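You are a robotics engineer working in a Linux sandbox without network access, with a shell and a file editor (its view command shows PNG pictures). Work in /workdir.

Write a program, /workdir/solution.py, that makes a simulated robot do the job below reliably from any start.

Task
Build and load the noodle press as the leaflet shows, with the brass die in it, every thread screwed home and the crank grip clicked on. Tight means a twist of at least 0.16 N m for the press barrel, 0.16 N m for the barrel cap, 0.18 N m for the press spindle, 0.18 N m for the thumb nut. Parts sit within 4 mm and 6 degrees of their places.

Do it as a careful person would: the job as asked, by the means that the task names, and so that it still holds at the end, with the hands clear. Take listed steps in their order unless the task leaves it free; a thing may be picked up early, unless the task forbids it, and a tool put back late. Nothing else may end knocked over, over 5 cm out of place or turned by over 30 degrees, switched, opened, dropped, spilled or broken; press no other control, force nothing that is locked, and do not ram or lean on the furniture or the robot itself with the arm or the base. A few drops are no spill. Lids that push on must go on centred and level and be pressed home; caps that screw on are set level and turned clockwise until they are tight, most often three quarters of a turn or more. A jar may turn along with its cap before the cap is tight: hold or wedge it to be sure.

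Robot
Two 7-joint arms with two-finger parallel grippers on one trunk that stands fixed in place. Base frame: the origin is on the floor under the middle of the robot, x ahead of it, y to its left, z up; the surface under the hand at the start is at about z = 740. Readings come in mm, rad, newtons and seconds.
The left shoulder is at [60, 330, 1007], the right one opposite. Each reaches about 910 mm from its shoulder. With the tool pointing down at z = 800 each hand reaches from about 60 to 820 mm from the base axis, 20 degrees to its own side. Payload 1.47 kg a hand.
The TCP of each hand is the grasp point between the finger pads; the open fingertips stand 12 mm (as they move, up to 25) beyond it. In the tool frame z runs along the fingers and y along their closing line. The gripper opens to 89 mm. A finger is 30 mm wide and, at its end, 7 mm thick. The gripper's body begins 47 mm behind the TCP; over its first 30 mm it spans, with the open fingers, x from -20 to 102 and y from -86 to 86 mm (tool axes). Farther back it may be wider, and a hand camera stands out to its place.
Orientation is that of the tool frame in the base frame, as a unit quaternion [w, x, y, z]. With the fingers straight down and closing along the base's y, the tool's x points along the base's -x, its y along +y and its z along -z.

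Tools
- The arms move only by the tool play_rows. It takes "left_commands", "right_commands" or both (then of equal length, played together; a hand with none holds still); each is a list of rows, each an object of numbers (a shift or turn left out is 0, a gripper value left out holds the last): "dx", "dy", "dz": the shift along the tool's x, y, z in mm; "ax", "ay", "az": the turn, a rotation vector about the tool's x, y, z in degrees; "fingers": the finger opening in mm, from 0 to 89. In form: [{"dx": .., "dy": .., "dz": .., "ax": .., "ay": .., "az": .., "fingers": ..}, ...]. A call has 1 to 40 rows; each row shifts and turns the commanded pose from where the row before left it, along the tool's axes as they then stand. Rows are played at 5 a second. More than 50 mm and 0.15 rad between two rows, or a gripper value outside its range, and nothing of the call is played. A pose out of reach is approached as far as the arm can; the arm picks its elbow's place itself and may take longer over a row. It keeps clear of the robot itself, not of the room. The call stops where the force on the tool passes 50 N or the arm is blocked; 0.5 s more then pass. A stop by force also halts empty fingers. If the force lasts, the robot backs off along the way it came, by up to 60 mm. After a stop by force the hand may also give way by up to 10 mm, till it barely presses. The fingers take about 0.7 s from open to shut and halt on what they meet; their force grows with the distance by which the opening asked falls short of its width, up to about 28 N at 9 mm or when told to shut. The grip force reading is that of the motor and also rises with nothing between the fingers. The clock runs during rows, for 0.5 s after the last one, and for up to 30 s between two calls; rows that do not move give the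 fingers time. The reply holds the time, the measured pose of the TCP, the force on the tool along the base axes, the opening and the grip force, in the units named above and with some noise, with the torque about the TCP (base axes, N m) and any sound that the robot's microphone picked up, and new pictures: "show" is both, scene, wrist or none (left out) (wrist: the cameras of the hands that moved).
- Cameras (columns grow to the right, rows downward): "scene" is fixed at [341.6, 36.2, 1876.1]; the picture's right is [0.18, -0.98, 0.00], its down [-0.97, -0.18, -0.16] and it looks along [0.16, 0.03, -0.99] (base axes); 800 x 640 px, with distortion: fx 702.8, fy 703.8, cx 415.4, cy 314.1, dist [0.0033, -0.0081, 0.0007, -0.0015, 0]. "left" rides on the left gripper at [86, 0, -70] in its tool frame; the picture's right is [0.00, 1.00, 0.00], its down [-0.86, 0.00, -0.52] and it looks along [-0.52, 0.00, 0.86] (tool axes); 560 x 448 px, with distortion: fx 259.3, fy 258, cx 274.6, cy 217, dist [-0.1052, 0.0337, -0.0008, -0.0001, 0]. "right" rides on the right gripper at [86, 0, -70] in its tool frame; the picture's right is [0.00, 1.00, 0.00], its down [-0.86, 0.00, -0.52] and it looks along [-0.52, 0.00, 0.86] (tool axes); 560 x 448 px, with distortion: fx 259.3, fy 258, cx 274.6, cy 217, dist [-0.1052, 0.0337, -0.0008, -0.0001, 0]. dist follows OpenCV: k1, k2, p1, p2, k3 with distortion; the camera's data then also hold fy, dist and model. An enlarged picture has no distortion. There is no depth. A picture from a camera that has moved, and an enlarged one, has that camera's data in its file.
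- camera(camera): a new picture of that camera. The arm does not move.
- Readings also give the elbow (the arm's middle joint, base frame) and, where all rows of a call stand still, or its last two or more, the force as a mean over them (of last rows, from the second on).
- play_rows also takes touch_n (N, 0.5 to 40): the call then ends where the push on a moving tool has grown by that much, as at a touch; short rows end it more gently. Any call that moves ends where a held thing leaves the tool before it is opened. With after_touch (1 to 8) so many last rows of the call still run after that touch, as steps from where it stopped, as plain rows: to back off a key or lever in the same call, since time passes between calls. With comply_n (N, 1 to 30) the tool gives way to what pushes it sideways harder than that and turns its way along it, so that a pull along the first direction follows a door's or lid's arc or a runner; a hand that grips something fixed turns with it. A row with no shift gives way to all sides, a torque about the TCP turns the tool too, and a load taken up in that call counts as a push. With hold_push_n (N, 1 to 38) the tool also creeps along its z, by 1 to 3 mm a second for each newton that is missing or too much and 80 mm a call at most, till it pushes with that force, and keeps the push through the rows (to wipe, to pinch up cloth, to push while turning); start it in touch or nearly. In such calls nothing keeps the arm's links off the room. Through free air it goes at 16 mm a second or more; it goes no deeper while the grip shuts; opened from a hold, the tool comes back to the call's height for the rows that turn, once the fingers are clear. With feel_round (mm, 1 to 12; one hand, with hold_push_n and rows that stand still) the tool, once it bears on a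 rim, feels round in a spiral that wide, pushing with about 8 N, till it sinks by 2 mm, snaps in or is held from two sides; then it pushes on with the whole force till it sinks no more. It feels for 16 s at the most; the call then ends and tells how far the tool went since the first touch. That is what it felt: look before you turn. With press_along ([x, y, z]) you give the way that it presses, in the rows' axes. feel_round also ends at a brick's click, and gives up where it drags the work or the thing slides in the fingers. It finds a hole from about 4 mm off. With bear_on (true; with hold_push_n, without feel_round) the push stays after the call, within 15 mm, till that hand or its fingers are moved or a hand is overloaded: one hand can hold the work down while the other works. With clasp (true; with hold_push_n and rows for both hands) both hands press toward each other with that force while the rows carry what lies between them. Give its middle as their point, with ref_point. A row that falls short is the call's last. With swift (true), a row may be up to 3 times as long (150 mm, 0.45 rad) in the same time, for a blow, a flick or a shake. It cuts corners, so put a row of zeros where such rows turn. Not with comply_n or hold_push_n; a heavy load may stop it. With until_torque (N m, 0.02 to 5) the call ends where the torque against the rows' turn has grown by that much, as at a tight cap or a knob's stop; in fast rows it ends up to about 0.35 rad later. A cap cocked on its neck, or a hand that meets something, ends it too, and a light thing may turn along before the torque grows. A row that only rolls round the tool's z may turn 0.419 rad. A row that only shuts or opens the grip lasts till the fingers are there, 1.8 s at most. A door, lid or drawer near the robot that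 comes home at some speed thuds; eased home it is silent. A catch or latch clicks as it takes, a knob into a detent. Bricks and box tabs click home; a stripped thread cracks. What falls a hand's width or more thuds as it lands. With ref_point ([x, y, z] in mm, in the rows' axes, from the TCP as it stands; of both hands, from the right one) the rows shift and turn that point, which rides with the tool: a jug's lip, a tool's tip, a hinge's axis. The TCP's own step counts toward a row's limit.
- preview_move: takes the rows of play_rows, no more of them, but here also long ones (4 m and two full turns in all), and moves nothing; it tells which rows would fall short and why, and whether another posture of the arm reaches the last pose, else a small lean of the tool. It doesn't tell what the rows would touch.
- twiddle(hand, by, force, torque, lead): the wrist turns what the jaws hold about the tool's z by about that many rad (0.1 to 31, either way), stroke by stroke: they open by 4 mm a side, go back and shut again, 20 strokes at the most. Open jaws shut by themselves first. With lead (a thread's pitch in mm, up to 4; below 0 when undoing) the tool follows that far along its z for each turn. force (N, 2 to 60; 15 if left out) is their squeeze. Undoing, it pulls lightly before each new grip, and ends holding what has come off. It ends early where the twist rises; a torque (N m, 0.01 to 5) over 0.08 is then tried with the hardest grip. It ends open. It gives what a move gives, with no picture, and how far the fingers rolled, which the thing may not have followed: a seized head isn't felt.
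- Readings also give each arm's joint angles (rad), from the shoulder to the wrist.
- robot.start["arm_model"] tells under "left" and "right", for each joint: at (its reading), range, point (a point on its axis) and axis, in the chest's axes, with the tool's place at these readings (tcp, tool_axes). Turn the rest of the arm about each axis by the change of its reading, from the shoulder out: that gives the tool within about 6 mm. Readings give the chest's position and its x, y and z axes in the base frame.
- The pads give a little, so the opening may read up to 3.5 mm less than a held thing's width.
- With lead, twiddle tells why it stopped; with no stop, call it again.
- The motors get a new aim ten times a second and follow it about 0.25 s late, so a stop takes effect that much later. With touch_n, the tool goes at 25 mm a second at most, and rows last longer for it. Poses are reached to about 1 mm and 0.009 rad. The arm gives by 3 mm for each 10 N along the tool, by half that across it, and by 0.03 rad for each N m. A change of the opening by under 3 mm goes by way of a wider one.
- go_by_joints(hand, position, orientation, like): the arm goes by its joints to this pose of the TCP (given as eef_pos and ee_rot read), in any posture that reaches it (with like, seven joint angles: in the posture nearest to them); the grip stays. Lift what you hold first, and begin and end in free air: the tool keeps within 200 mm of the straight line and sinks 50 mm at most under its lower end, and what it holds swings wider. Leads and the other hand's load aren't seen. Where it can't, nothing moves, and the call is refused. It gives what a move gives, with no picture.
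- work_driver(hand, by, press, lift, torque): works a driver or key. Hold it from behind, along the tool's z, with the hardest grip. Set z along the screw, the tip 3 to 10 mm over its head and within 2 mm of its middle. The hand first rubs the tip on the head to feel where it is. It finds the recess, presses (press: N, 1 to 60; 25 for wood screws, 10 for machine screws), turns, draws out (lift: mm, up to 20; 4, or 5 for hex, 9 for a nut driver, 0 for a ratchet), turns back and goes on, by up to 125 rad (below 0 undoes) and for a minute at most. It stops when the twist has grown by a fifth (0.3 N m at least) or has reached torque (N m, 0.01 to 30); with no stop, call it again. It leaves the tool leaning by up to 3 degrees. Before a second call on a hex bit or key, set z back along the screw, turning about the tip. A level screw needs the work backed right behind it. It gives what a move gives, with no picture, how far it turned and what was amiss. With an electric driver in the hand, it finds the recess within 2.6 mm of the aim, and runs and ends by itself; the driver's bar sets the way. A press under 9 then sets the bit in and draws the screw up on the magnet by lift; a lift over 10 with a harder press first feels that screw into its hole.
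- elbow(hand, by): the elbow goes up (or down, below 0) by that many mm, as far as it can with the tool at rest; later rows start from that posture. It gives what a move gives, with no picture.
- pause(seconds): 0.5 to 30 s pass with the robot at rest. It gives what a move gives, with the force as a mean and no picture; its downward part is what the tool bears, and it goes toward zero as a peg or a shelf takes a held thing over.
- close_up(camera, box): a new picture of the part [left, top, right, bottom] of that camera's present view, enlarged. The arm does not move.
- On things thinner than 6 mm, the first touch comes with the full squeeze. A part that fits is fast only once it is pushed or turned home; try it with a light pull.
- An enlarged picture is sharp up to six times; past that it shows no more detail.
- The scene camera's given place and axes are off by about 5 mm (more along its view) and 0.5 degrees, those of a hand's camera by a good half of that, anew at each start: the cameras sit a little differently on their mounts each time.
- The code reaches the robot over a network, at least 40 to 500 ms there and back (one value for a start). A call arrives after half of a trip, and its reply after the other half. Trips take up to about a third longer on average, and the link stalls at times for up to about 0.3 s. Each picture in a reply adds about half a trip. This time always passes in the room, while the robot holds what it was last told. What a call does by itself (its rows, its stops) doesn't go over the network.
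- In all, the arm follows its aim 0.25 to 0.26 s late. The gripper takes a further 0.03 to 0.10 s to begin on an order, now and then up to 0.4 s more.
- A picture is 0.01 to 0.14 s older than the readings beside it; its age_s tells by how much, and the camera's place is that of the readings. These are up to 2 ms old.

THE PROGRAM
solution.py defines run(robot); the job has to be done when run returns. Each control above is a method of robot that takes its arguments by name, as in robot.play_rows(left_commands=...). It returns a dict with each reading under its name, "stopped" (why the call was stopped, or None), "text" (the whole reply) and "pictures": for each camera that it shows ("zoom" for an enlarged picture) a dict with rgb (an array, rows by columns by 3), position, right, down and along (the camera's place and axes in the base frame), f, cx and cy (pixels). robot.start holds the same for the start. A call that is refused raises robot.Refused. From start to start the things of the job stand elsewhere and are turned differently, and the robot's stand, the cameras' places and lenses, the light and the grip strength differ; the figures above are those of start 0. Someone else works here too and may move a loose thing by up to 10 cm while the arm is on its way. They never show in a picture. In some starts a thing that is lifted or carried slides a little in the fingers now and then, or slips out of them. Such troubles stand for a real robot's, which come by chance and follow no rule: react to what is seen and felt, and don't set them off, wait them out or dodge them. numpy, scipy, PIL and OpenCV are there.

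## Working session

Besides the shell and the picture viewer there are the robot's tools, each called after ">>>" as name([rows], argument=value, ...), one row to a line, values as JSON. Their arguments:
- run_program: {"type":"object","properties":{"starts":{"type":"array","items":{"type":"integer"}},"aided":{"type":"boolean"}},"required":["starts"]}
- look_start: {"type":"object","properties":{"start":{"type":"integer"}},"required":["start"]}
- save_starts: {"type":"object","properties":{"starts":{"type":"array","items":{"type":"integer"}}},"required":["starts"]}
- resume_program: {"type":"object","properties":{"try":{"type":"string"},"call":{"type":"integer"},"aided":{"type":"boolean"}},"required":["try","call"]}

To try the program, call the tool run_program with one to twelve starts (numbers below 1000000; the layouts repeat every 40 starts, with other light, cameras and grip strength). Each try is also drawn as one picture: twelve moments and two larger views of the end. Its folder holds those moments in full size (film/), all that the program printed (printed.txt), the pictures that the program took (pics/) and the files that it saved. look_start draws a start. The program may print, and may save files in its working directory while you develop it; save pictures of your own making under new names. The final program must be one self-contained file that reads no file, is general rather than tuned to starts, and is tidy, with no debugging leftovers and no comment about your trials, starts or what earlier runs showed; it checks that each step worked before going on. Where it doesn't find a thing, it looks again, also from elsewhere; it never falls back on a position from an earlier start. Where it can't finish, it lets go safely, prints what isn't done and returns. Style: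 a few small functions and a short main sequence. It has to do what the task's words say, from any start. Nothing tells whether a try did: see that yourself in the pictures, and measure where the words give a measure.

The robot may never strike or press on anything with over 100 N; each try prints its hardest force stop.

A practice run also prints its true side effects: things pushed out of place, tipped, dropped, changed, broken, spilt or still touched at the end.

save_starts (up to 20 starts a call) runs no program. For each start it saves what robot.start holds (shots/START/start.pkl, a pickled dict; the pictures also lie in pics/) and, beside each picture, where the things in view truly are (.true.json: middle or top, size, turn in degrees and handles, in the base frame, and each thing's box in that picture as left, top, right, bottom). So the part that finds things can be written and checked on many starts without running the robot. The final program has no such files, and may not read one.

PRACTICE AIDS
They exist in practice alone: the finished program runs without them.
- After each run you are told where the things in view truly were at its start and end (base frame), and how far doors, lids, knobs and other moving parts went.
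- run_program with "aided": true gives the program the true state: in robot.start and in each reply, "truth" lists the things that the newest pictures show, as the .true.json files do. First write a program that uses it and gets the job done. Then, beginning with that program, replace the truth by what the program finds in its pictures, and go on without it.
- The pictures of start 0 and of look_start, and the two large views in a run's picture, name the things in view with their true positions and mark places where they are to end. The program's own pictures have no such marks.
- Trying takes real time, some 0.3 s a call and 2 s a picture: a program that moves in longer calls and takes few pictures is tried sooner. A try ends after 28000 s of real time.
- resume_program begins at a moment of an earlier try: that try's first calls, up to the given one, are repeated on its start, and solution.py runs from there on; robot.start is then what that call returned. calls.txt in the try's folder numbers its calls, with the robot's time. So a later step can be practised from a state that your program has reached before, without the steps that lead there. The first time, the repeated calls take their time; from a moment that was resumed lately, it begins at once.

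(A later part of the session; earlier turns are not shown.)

```bash
cd /workdir; ls runs | tail -4; cat runs/016_start0/printed.txt | cut -c1-230
```

```text
016_start0
016_start3
016_start4
016_start9
take t82 r115 #36 ['slotted die'] None
 see#14 t108 take slotted die q0.58 at [661.34 257.1  740.  ] yaw0 change [3.68 2.92 0.   0.   0.   0.  ] T[661.0, 257.0, 747.0] yaw-3.0 tilt0 z[740.0, 754.0]
  took left [660.03 256.34 798.72  30.    15.     0.  ] 51.3
put t118 r155 #56 [] ('left', array([660.03, 256.34, 798.72,  30.  ,  15.  ,   0.  ]))
 see#15 t125 check_load slotted die q0.68 at [514.58 165.83 884.04] yaw-76 change [-1.27  0.    0.97  0.   -2.11 -0.  ] T[515.0, 165.0, 892.0] yaw-109.0 tilt0 z[885.0, 899.0]
insert t125 r166 #61 [] ('left', array([515.21, 166.26, 916.24, -75.09,  15.12,   0.  ]))
  inserted True [515.42 164.27 755.2 ] aim [515.52 165.1  755.5 ]
 see#16 t143 fit slotted die q0.43 at [515.52 165.1  755.77] yaw-0 change [-0.    0.    0.77  0.    0.    0.  ] T[515.0, 165.0, 762.0] yaw-108.0 tilt0 z[755.0, 769.0]
take t143 r189 #74 ['coarse die'] None
 see#18 t156 take coarse die q0.24 at [580.91 242.71 740.  ] yaw0 change [-5.59 -7.81  0.    0.    0.    0.  ] T[580.0, 239.0, 747.0] yaw-93.0 tilt0 z[740.0, 754.0]
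   [87 t163] play_rows {'touch_n': 5} [580.4, 242.6, 772.1] [0.4, -0.9, 0.8] 63.9 ["stopped in row 13 (left hand): the force on the tool changed by as much as was asked; the commanded pose now lies on the row's line, as far along 
Looking again: the fingers met something beside the coarse die.
recover t164 r213 #88 [] None
take t169 r236 #90 ['coarse die'] None
 see#21 t196 take coarse die q0.23 at [581.16 242.65 740.  ] yaw0 change [-5.33 -7.88  0.    0.    0.    0.  ] T[580.0, 239.0, 747.0] yaw-93.0 tilt0 z[740.0, 754.0]
   [101 t200] play_rows {'touch_n': 5} [581.4, 243.1, 772.1] [0.0, 0.3, 0.0] 63.9 ["stopped in row 13 (left hand): the force on the tool changed by as much as was asked; the commanded pose now lies on the row's line, as far along 
Looking again: the fingers met something beside the coarse die.
recover t201 r268 #102 [] None
take t206 r286 #104 ['coarse die'] None
 see#24 t232 take coarse die q0.62 at [580.55 239.07 740.  ] yaw0 change [-3.08 -1.46  0.    0.    0.    0.  ] T[580.0, 239.0, 747.0] yaw-93.0 tilt0 z[740.0, 754.0]
  took left [580.55 239.07 795.61 -75.     0.     0.  ] 51.9
put t246 r320 #125 [] ('left', array([580.55, 239.07, 795.61, -75.  ,   0.  ,   0.  ]))
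 see#25 t252 check_load coarse die q0.74 at [515.28 -63.25 884.94] yaw-90 change [-1.69  0.    0.66 -0.    0.43  0.  ] T[515.0, -64.0, 893.0] yaw-109.0 tilt0 z[886.0, 900.0]
insert t252 r327 #129 [] ('left', array([515.15, -64.53, 913.13, -90.09,  -0.07,  -0.  ]))
  inserted True [515.1 -64.4 756. ] aim [515.15 -64.9  755.5 ]
 see#26 t269 fit coarse die q0.51 at [515.15 -64.9  756.77] yaw-0 change [-0.    0.    1.77  0.    0.    0.  ] T[515.0, -64.0, 762.0] yaw-109.0 tilt0 z[755.0, 769.0]
take t269 r346 #141 ['catch bowl'] None
 see#28 t292 take catch bowl q0.44 at [390.86 216.59 740.  ] yaw0 change [0.6  1.05 0.   0.   0.   0.  ] T[391.0, 216.0, 763.0] yaw-60.0 tilt0 z[740.0, 786.0]
  took right [346.07 242.46 832.76  60.     0.   -13.  ] 7.5
put t304 r382 #161 [] ('right', array([346.07, 242.46, 832.76,  60.  ,   0.  , -13.  ]))
 see#29 t308 check_load catch bowl q0.51 at [409.81  50.49 821.85] yaw-0 change [ 0.72  0.   -0.11 -0.   -1.28 -0.  ] T[410.0, 50.0, 845.0] yaw-29.0 tilt0 z[821.0, 868.0]
   [178 t328] play_rows {'touch_n': 4} [439.7, 50.7, 806.8] [-0.5, 0.7, 0.6] 7.5 ["stopped in row 11 (right hand): the force on the tool changed by as much as was asked; the commanded pose now lies on the row's line, as far along 
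push_bowl t332 r417 #181 [] ('right', array([429.04,  50.6 , 851.11,  90.  ,  -0.  , -12.66]))
   [191 t350] play_rows {'touch_n': 2.5} [444.9, 49.2, 806.4] [0.0, -0.1, 1.4] 0.0 ["stopped in row 33 (right hand): the force on the tool changed by as much as was asked; the commanded pose now lies on the row's line, as far alon
 see#30 t354 fit catch bowl q0.27 at [514.34  50.07 762.27] yaw0 change [ 0.   -0.    2.27  0.    0.   -0.  ] T[517.0, 51.0, 783.0] yaw-31.0 tilt0 z[760.0, 806.0]
take t354 r441 #195 ['fine die'] None
 see#32 t374 take fine die q0.03 at [490.52 491.62 740.  ] yaw0 change [-2.99 -5.06  0.    0.    0.    0.  ] T[460.0, 438.0, 747.0] yaw170.0 tilt0 z[740.0, 754.0]
Looking again: the fine die is not where it was.
recover t374 r466 #205 [] None
take t378 r482 #207 ['fine die'] None
 see#35 t402 take fine die q0.58 at [459.83 437.73 740.  ] yaw0 change [-1.25 -0.84  0.    0.    0.    0.  ] T[460.0, 438.0, 747.0] yaw170.0 tilt0 z[740.0, 754.0]
  took left [459.83 437.73 795.61  15.     0.     0.  ] 52.3
put t417 r512 #230 [] ('left', array([459.83, 437.73, 795.61,  15.  ,   0.  ,   0.  ]))
 see#36 t424 check_load fine die q0.76 at [514.47  50.58 875.32] yaw-30 change [-0.97  0.    0.98 -0.    0.35 -0.  ] T[515.0, 50.0, 883.0] yaw125.0 tilt0 z[876.0, 891.0]
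insert t424 r523 #235 [] ('left', array([515.47,  50.02, 904.61, -30.09,   0.  ,   0.  ]))
  inserted True [515.92  50.14 847.6 ] aim [515.34  50.1  847.  ]
 see#37 t439 fit fine die q0.52 at [515.34  50.1  844.82] yaw-0 change [-0.    0.   -0.18  0.    0.    0.  ] T[515.0, 51.0, 852.0] yaw125.0 tilt0 z[845.0, 859.0]
take t439 r547 #248 ['press barrel'] None
 see#39 t456 take press barrel q0.56 at [648.92 357.97 740.  ] yaw0 change [3.65 3.25 0.   0.   0.   0.  ] T[648.0, 358.0, 792.0] yaw-26.0 tilt0 z[740.0, 845.0]
  took left [648.92 357.97 886.46   0.     0.     0.  ] 53.3
put t467 r578 #263 [] ('left', array([648.92, 357.97, 886.46,   0.  ,   0.  ,   0.  ]))
 see#40 t475 check_load press barrel q0.51 at [512.35  51.11 902.46] yaw-30 change [-3.58 -0.   -0.67 -0.   -3.49 -0.  ] T[515.0, 50.0, 954.0] yaw-56.0 tilt0 z[902.0, 1007.0]
insert t475 r590 #269 [] ('left', array([515.49,  50.01, 998.49, -30.09,   0.11,   0.  ]))
   [277 t486] play_rows {'touch_n': 4} [514.6, 52.0, 950.5] [-0.3, -1.4, -2.5] 53.3 ["stopped in row 11 (left hand): the force on the tool changed by as much as was asked; the commanded pose now lies on the row's line, as far alon
   [279 t493] play_rows {'hold_push_n': 8, 'feel_round': 4, 'press_along': [-0.06153584692515709, 0.002149365937048571, 0.9981025597448754]} [515.1, 49.9, 946.8] [2.0, -1.0, -2.7] 52.9 ['the left tool went since the first touch: [
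  inserted True [516.1  48.9 849.8] aim [515.34  50.1  850.  ]
screw t496 r617 #282 ['press barrel'] ('left', array([515.1 ,  49.9 , 945.5 , -30.51,   3.15,  -0.21]))
   [283 t540] twiddle {'hand': 'left', 'by': 30, 'lead': 3, 'force': 20, 'torque': 0.25} [514.3, 50.1, 942.7] [0.4, 0.2, -0.3] 66.6 ['fingers rolled: 9.146', 'strokes: 6', 'stopped: the twist at the wrist rose to the torque asked 
 see#41 t543 fit press barrel q0.52 at [515.34  50.1  844.72] yaw-0 change [-0.    0.   -0.28  0.    0.    0.  ] T[515.0, 50.0, 898.0] yaw127.0 tilt0 z[845.0, 950.0]
take t543 r677 #286 ['rice dough'] None
 see#43 t558 take rice dough q0.58 at [ 341.29 -231.87  740.  ] yaw0 change [0.81 0.06 0.   0.   0.   0.  ] T[341.0, -232.0, 769.0] yaw-139.0 tilt0 z[740.0, 798.0]
  took left [ 341.29 -231.87  840.68  -75.      0.      0.  ] 44.2
put t574 r703 #307 [] ('left', array([ 341.29, -231.87,  840.68,  -75.  ,    0.  ,    0.  ]))
 see#44 t579 check_load rice dough q0.64 at [515.32  49.32 966.01] yaw-30 change [ 0.48 -0.    1.29 -0.    0.7  -0.  ] T[516.0, 49.0, 996.0] yaw-94.0 tilt0 z[967.0, 1026.0]
insert t579 r712 #311 [] ('left', array([ 515.87,   49.79, 1032.4 ,  -30.09,   -0.23,    0.  ]))
  inserted True [515.96  50.41 909.8 ] aim [515.34  50.1  912.  ]
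 see#45 t598 fit rice dough q0.23 at [515.34  50.1  858.13] yaw-0 change [-0.    0.   -0.87  0.    0.    0.  ] T[515.0, 50.0, 888.0] yaw-87.0 tilt0 z[859.0, 917.0]
take t598 r737 #321 ['press piston'] None
 see#47 t618 take press piston q0.73 at [ 698.42 -208.93  740.  ] yaw0 change [-0.66  0.03  0.    0.    0.    0.  ] T[699.0, -209.0, 755.0] yaw46.0 tilt0 z[740.0, 771.0]
  took right [ 698.42 -208.93  815.29   15.      0.      0.  ] 16.0
put t629 r771 #340 [] ('right', array([ 698.42, -208.93,  815.29,   15.  ,    0.  ,    0.  ]))
 see#48 t639 check_load press piston q0.55 at [512.99  49.67 964.31] yaw45 change [-1.41  0.    2.69  0.    2.27  0.  ] T[514.0, 51.0, 983.0] yaw75.0 tilt0 z[967.0, 998.0]
insert t639 r785 #346 [] ('right', array([ 514.56,   50.29, 1011.36,   45.03,   -0.26,    0.  ]))
   [354 t649] play_rows {'touch_n': 4} [516.7, 52.2, 993.4] [-0.5, -1.4, 0.3] 16.0 ["stopped in row 9 (right hand): the force on the tool changed by as much as was asked; the commanded pose now lies on the row's line, as far along
   [356 t654] play_rows {'hold_push_n': 8, 'feel_round': 4, 'press_along': [0.04304800840019621, 0.0005355025181606257, 0.9990728613118413]} [516.0, 50.6, 960.8] [0.4, -0.2, 1.6] 16.0 ['the right tool went since the first touch: [
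  inserted True [514.    48.5  931.61] aim [514.34  50.07 934.  ]
 see#49 t664 fit press piston q0.31 at [514.34  50.07 917.82] yaw0 change [ 0.   -0.    0.82  0.    0.   -0.  ] T[515.0, 49.0, 932.0] yaw76.0 tilt0 z[917.0, 948.0]
take t664 r819 #363 ['barrel cap'] None
 see#51 t676 take barrel cap q0.83 at [833.97 -15.03 740.  ] yaw0 change [ 0.7 -0.7  0.   0.   0.   0. ] T[834.0, -15.0, 754.0] yaw0.0 tilt0 z[740.0, 768.0]
  took right [825.21 -17.38 812.43  15.    45.     0.  ] 61.6
put t689 r847 #381 [] ('right', array([825.21, -17.38, 812.43,  15.  ,  45.  ,   0.  ]))
 see#52 t696 check_load barrel cap q0.67 at [515.33  51.01 988.14] yaw45 change [ 0.59  0.   -0.13 -0.    0.26  0.  ] T[515.0, 51.0, 1001.0] yaw30.0 tilt0 z[987.0, 1016.0]
insert t696 r857 #386 [] ('right', array([ 508.05,   43.77, 1017.45,   45.03,   44.69,    0.  ]))
   [390 t702] play_rows {'touch_n': 4} [508.6, 43.2, 973.2] [0.2, -0.3, 1.4] 61.6 ["stopped in row 10 (right hand): the force on the tool changed by as much as was asked; the commanded pose now lies on the row's line, as far along
  inserted True [514.96  49.5  943.71] aim [514.34  50.07 943.  ]
screw t707 r869 #394 ['barrel cap'] ('right', array([ 508.05,   43.77, 1017.45,   45.03,   44.69,    0.  ]))
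   [405 t784] twiddle {'hand': 'left', 'by': 30, 'lead': 3, 'force': 20, 'torque': 0.25} [515.3, 49.7, 964.5] [1.5, 0.2, 0.7] 77.3 ['fingers rolled: 12.287', 'strokes: 7', 'stopped: the twist at the wrist rose to the torque asked 
 see#53 t787 fit barrel cap q0.63 at [515.34  50.1  937.93] yaw-0 change [-0.    0.   -0.07  0.    0.    0.  ] T[515.0, 50.0, 952.0] yaw37.0 tilt0 z[938.0, 966.0]
take t787 r947 #408 ['press spindle'] None
 see#55 t801 take press spindle q0.46 at [657.39  54.13 746.  ] yaw70 change [-2.16 -1.11  0.    0.    0.    0.  ] T[658.0, 54.0, 799.0] yaw-111.0 tilt0 z[746.0, 853.0]
  took left [657.39  54.13 897.15 -20.     0.     0.  ] 26.1
put t818 r979 #430 [] ('left', array([657.39,  54.13, 897.15, -20.  ,   0.  ,   0.  ]))
 see#56 t823 check_load press spindle q0.46 at [ 513.87   51.38 1020.48] yaw-30 change [-2.46  0.    3.5  -0.    0.86  0.  ] T[517.0, 50.0, 1078.0] yaw-120.0 tilt0 z[1024.0, 1132.0]
insert t823 r987 #434 [] ('left', array([ 516.21,   49.6 , 1113.18,  -30.09,    0.11,    0.  ]))
   [442 t834] play_rows {'touch_n': 4} [518.4, 49.1, 1051.6] [-1.2, 0.4, -1.8] 26.1 ["stopped in row 12 (left hand): the force on the tool changed by as much as was asked; the commanded pose now lies on the row's line, as far alon
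  inserted True [514.39  51.18 960.86] aim [515.34  50.1  960.  ]
screw t836 r1003 #444 ['press spindle'] ('left', array([ 518.5 ,   48.7 , 1052.2 ,  -30.27,   -0.72,    0.04]))
   [445 t897] twiddle {'hand': 'left', 'by': 30, 'lead': 4, 'force': 20, 'torque': 0.27} [515.5, 49.4, 1041.9] [0.1, 0.5, -0.4] 39.4 ['fingers rolled: 18.5', 'strokes: 7']
   [446 t919] twiddle {'hand': 'left', 'by': 30, 'lead': 4, 'force': 20, 'torque': 0.27} [515.1, 49.6, 1041.5] [-0.3, -0.8, -0.4] 39.8 ['fingers rolled: 1.117', 'strokes: 3', 'stopped: the twist at the wrist rose to the torque ask
 see#57 t922 fit press spindle q0.44 at [515.34  50.1  947.6 ] yaw-0 change [-0.   0.  -0.4  0.   0.   0. ] T[515.0, 50.0, 1001.0] yaw-165.0 tilt0 z[948.0, 1055.0]
take t922 r1087 #449 ['press crank'] None
 see#59 t939 take press crank q0.54 at [ 636.68 -245.22  740.  ] yaw-179 change [ 0.92 -0.92  0.    0.    0.    1.  ] T[603.0, -245.0, 759.0] yaw-179.0 tilt0 z[740.0, 779.0]
  took right [ 636.68 -245.22  823.26    1.      0.      0.  ] 22.0
put t954 r1121 #470 [] ('right', array([ 636.68, -245.22,  823.26,    1.  ,    0.  ,    0.  ]))
 see#60 t961 check_load press crank q0.52 at [ 514.     50.2  1084.69] yaw-90 change [ 0.44  0.    0.02 -0.   -0.55  0.  ] T[514.0, 16.0, 1104.0] yaw-90.0 tilt0 z[1084.0, 1124.0]
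insert t961 r1134 #475 [] ('right', array([ 514.34,   49.99, 1113.26,   90.03,    0.  ,    0.  ]))
   [483 t975] play_rows {'touch_n': 4} [514.2, 49.8, 1061.5] [3.4, 2.3, 0.4] 22.0 ["stopped in row 27 (right hand): the force on the tool changed by as much as was asked; the commanded pose now lies on the row's line, as far along
   [485 t982] play_rows {'hold_push_n': 8, 'feel_round': 4, 'press_along': [0.004243260248293743, -0.001414420082764581, 0.9999899970291175]} [515.0, 50.9, 1054.7] [-0.3, -0.4, 0.7] 22.0 ['the right tool went since the first touch
  inserted True [ 515.28   50.53 1027.2 ] aim [ 514.34   50.07 1028.  ]
 see#61 t989 fit press crank q0.42 at [ 514.34   50.07 1018.21] yaw-90 change [-0.    0.   -9.79  0.    0.   -0.  ] T[515.0, 13.0, 1042.0] yaw-90.0 tilt13 z[1013.0, 1072.0]
take t989 r1182 #492 ['thumb nut'] None
 see#63 t1013 take thumb nut q0.45 at [735.72  39.11 740.  ] yaw0 change [-1.13  0.28  0.    0.    0.    0.  ] T[736.0, 38.0, 747.0] yaw93.0 tilt0 z[740.0, 755.0]
  took left [735.72  41.24 802.15 -90.    15.    -0.  ] 30.2
put t1022 r1217 #510 [] ('left', array([735.72,  41.24, 802.15, -90.  ,  15.  ,  -0.  ]))
 see#64 t1029 check_load thumb nut q0.43 at [ 512.21   52.09 1075.43] yaw-30 change [-4.72  0.    3.99 -0.   -5.75  0.  ] T[516.0, 50.0, 1088.0] yaw154.0 tilt1 z[1080.0, 1096.0]
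insert t1029 r1229 #514 [] ('left', array([ 513.27,   51.3 , 1112.17,  -30.09,   15.11,    0.  ]))
   [520 t1038] play_rows {'touch_n': 4} [512.9, 51.3, 1086.5] [-0.2, 0.2, 0.8] 30.2 ["stopped in row 11 (left hand): the force on the tool changed by as much as was asked; the commanded pose now lies on the row's line, as far alon
  inserted True [ 515.15   50.04 1050.1 ] aim [ 515.34   50.1  1048.  ]
   [522 t1040] play_rows {} [512.9, 51.4, 1086.5] [-0.4, 0.2, -0.1] 38.7 ['heard: thud']
screw t1042 r1241 #524 ['thumb nut'] ('left', array([ 513.27,   51.3 , 1112.17,  -30.09,   15.11,    0.  ]))
   [534 t1122] twiddle {'hand': 'left', 'by': 30, 'lead': 1.25, 'force': 20, 'torque': 0.27} [514.5, 50.3, 1074.8] [0.4, 0.9, -0.6] 13.8 ['fingers rolled: 22.166', 'strokes: 8']
   [535 t1188] twiddle {'hand': 'left', 'by': 30, 'lead': 1.25, 'force': 20, 'torque': 0.27} [514.5, 49.9, 1074.1] [-0.4, 0.4, -0.5] 13.6 ['fingers rolled: 18.5', 'strokes: 7']
   [536 t1255] twiddle {'hand': 'left', 'by': 30, 'lead': 1.25, 'force': 20, 'torque': 0.27} [515.5, 50.0, 1073.1] [0.5, -0.4, 0.8] 13.6 ['fingers rolled: 18.85', 'strokes: 7']
   [537 t1322] twiddle {'hand': 'left', 'by': 30, 'lead': 1.25, 'force': 20, 'torque': 0.27} [514.7, 49.6, 1071.7] [0.0, -0.4, -1.3] 13.6 ['fingers rolled: 18.85', 'strokes: 7']
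   [538 t1390] twiddle {'hand': 'left', 'by': 30, 'lead': 1.25, 'force': 20, 'torque': 0.27} [514.3, 49.3, 1070.5] [0.5, -0.6, 0.6] 13.6 ['fingers rolled: 18.85', 'strokes: 7']
   [539 t1457] twiddle {'hand': 'left', 'by': 30, 'lead': 1.25, 'force': 20, 'torque': 0.27} [514.1, 50.0, 1069.9] [-0.2, -0.3, 0.8] 13.6 ['fingers rolled: 18.85', 'strokes: 7']
Looking again: the thumb nut did not get tight.
recover t1459 r1545 #540 [] None
take t1468 r1559 #543 ['thumb nut'] None
 see#67 t1490 take thumb nut q0.10 at [ 510.75   47.44 1040.  ] yaw-0 change [-4.58 -2.66  0.    0.    0.    0.  ] T[596.0, 128.0, 752.0] yaw-79.0 tilt48 z[732.0, 771.0]
Looking again: the thumb nut is not where it was.
recover t1490 r1575 #552 [] None
take t1495 r1586 #554 ['thumb nut'] None
 see#70 t1517 take thumb nut q0.09 at [ 510.51   47.57 1040.  ] yaw-0 change [-4.82 -2.54  0.    0.    0.    0.  ] T[596.0, 128.0, 752.0] yaw-79.0 tilt48 z[732.0, 771.0]
Looking again: the thumb nut is not where it was.
recover t1517 r1602 #563 [] None
take t1522 r1612 #565 ['thumb nut'] None
 see#73 t1543 take thumb nut q0.10 at [ 510.69   47.36 1040.  ] yaw-0 change [-4.64 -2.74  0.    0.    0.    0.  ] T[596.0, 128.0, 752.0] yaw-79.0 tilt48 z[732.0, 771.0]
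Looking again: the thumb nut is not where it was.
recover t1543 r1628 #574 [] None
Traceback (most recent call last):
  File "solution.py", line 1252, in run
    try: job(bench)
         ~~~^^^^^^^
  File "solution.py", line 1181, in job
    persist(bench, fit, bench, name)
    ~~~~~~~^^^^^^^^^^^^^^^^^^^^^^^^^
  File "solution.py", line 1168, in persist
    raise Trouble("gave up")
<run_path>.Trouble: gave up
left [515.34  50.1  760.  ] -0.09058541860195822
right [514.34  50.07 760.  ] 0.03177009463979072
```

```bash
cd /workdir; ls; ls src dev runs; wc -l src/*.py; cat src/a_head.py src/b_shapes.py
```

```text
dev
pics
runs
shots
solution.py
src
start0
dev:
build.sh
cam7.npy
cam7left.npy
cam7right.npy
colstat.py
core.py
data.py
e1.py
e2.py
explib.py
logs.py
meas.py
meas2.py
meas3.py
meas4.py
meas5.py
mont.py
mount7.npy
shim.py
show.py
tcal.py
tcal2.py
tdet.py
tplan.py
vcol.py
x1.py
x2.py

runs:
002_start7
003_start7
004_start7
005_start7
006_start7
007_start7
008_start7
009_start7
010_start7
011_start7
012_start7
013_start7
014_start0
015_start0
015_start10
015_start19
016_start0
016_start3
016_start4
016_start9

src:
a_head.py
b_shapes.py
c_vision.py
d_arm.py
e_plan.py
f_bench.py
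g_grasp.py
h_work.py
   90 src/a_head.py
   64 src/b_shapes.py
  219 src/c_vision.py
  198 src/d_arm.py
  102 src/e_plan.py
  140 src/f_bench.py
  130 src/g_grasp.py
  240 src/h_work.py
 1183 total
"""Builds and loads the noodle press. Lengths are in mm, angles in degrees, forces in N."""
import copy
import functools
import heapq
import itertools
from dataclasses import dataclass

import cv2
import numpy as np
from scipy.ndimage import gaussian_filter1d, map_coordinates, zoom
from scipy.optimize import least_squares
from scipy.spatial.transform import Rotation

TABLE, BOARD = 740.0, 760.0
UP = np.array([0.0, 0.0, 1.0])
NOTHING = np.empty((0, 3))


class Trouble(Exception):
    """A step did not work as it should."""


# ---------------------------------------------------------------- geometry

def frame(place=(0, 0, 0), yaw=0.0, pitch=0.0, roll=0.0):
    """The 4 x 4 pose with this place and these turns about z, y and x."""
    pose = np.eye(4)
    pose[:3, :3] = Rotation.from_euler("ZYX", [yaw, pitch, roll], degrees=True).as_matrix()
    pose[:3, 3] = place
    return pose


def twist(motion):
    """The pose for a small motion: three shifts, then a rotation vector."""
    pose = frame(motion[:3])
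    pose[:3, :3] = Rotation.from_rotvec(motion[3:], degrees=True).as_matrix()
    return pose


def turned(pose, angle):
    """The pose turned about the vertical through its own place."""
    return frame(pose[:3, 3], angle) @ frame(-pose[:3, 3]) @ pose


def apply(pose, points):
    return np.asarray(points, float) @ pose[:3, :3].T + pose[:3, 3]


def heading(vector):
    return np.degrees(np.arctan2(vector[1], vector[0]))


def wrap(angle):
    return (angle + 180) % 360 - 180


def length(vectors):
    return np.linalg.norm(vectors, axis=-1)


# A shape is a list of convex pieces, each a colour and its corner points.

def ring(radius, z, x=0.0, y=0.0):
    turn = np.linspace(0, 2 * np.pi, 48, endpoint=False)
    return np.c_[x + radius * np.cos(turn), y + radius * np.sin(turn), np.full(48, z)]


def disc(colour, radius, z, x=0.0, y=0.0):
    return [(colour, ring(radius, z, x, y))]


def drum(colour, radius, low, high, top=None, bevel=0.0, x=0.0):
    side = np.vstack([ring(radius - bevel, low, x), ring(radius, low + bevel, x),
                      ring(radius, high - bevel, x), ring(radius - bevel, high, x)])
    return (disc(colour, radius - bevel, low, x) + [(colour, side)]
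            + disc(top or colour, radius - bevel, high, x))


def block(colour, xs, ys, zs):
    return [(colour, np.array(list(itertools.product(xs, ys, zs)), float))]


def moved(shape, pose):
    return [(colour, apply(pose, points)) for colour, points in shape]


def points_of(shape):
    return np.vstack([points for _, points in shape])


# ---------------------------------------------------------------- the things

SHAPES = {
    "slotted die": drum("grey", 26, 0, 14, "slotted", 0.5),
    "coarse die": drum("black", 26, 0, 14, bevel=0.5),
    "fine die": drum("brass", 26, 0, 14, bevel=0.5),
    "catch bowl": [("blue", np.vstack([ring(32, 0), ring(47, 20), ring(52.5, 46)]))]
                  + disc("grey", 50.5, 46),
    "press barrel": drum("mirror", 34.5, 0, 17, "steel") + drum("mirror", 26.7, 17, 105, "steel")[1:]
                    + disc("steel", 24.5, 105.1),
    "rice dough": drum("grey", 22.5, 0, 58, "plain", 3),
    "press piston": drum("red", 23.5, 0, 11, bevel=0.5) + drum("red", 8, 11, 31, bevel=0.5)[1:],
    "barrel cap": drum("mirror", 30.5, 0, 16.3, "grey", 0.5) + drum("grey", 12, 16.3, 28)[1:]
                  + disc("hole", 6.35, 28.1),
    "press spindle": drum("steel", 6, 0, 61.5) + drum("brass", 13, 61.5, 80)
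                     + drum("steel", 5.4, 80, 89)[1:] + drum("steel", 4, 89, 107, bevel=0.7)[1:],
    "press crank": block("red", (10, 63), (-7, 7), (2, 10)) + drum("red", 11, 0, 12)
                   + disc("hole", 5.5, 12.1) + drum("red", 9, 0, 12, x=70)
                   + drum("steel", 4, 12, 39, bevel=1.2, x=70)[1:],
    "thumb nut": drum("brass", 15, 0, 15, bevel=0.5) + disc("hole", 4.2, 15.1),
    "crank grip": [("beech", np.vstack([ring(8.8, 0), ring(11.4, 14), ring(11.4, 30), ring(8, 42)]))]
                  + disc("beech", 8, 42),
    "saucer": drum("green", 46, 0, 14),
    "rack": block("wood", (-70, 70), (-25, 25), (0, 30)),
    "stand": block("wood", (-68, 68), (-148, 148), (-20, 0))
             + [("grey", np.vstack([ring(36, 85), ring(12, 85, y=69), ring(12, 85, y=-69)]))]
             + disc("mirror", 30, 92) + disc("mirror", 7, 95, y=69) + disc("mirror", 7, 95, y=-69)
             + disc("mirror", 4, 45, 45, 36) + disc("mirror", 4, 45, 45, -36),
}
SCREWS = [disc("grey", 4.65, 1.4, x, y) for x in (-56, 56) for y in (-136, 136)]
IN_RACK = {"press spindle": frame((44.6, 0, 6)), "crank grip": frame((-40.5, 0, 30))}
BOWL, CRANK, GRIP = "catch bowl", "press crank", "crank grip"
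PIN = frame((70, 0, 12))        # the grip's place on the crank


@dataclass(frozen=True)
class Step:
    """How a part goes in. `rim`, `rest` and `seat` are heights of its foot over the stand's board."""
    width: float                # between the fingers
    bite: float                 # the fingertips' height over its foot
    rim: float                  # where it reaches the mouth of its place
    rest: float                 # where it is let go
    seat: float                 # where it is home
    aside: float = 0.0          # its place along the board
    lead: float = 0.0           # its thread's pitch
    torque: float = 0.0


STEPS = {
    "slotted die": Step(52, 4.5, 0, -4.5, -5, aside=115),
    "coarse die": Step(52, 4.5, 0, -4.5, -5, aside=-115),
    "catch bowl": Step(7, 22, 5, 0, 0),
    "fine die": Step(52, 4.5, 92, 87, 85),
    "press barrel": Step(53.5, 75, 99, 90, 85, lead=3, torque=0.25),
    "rice dough": Step(44.5, 42, 190, 152, 99),
    "press piston": Step(16, 19, 190, 174, 157),
    "barrel cap": Step(61.5, 4, 190, 183, 178, lead=3, torque=0.25),
    "press spindle": Step(26, 63, 206, 200, 188, lead=4, torque=0.27),
    "press crank": Step(22, 2.5, 295, 268, 268),
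    "thumb nut": Step(29, 3.5, 295, 288, 280, lead=1.25, torque=0.27),
    "crank grip": Step(22.5, 20, 307, 280, 280),
}
```

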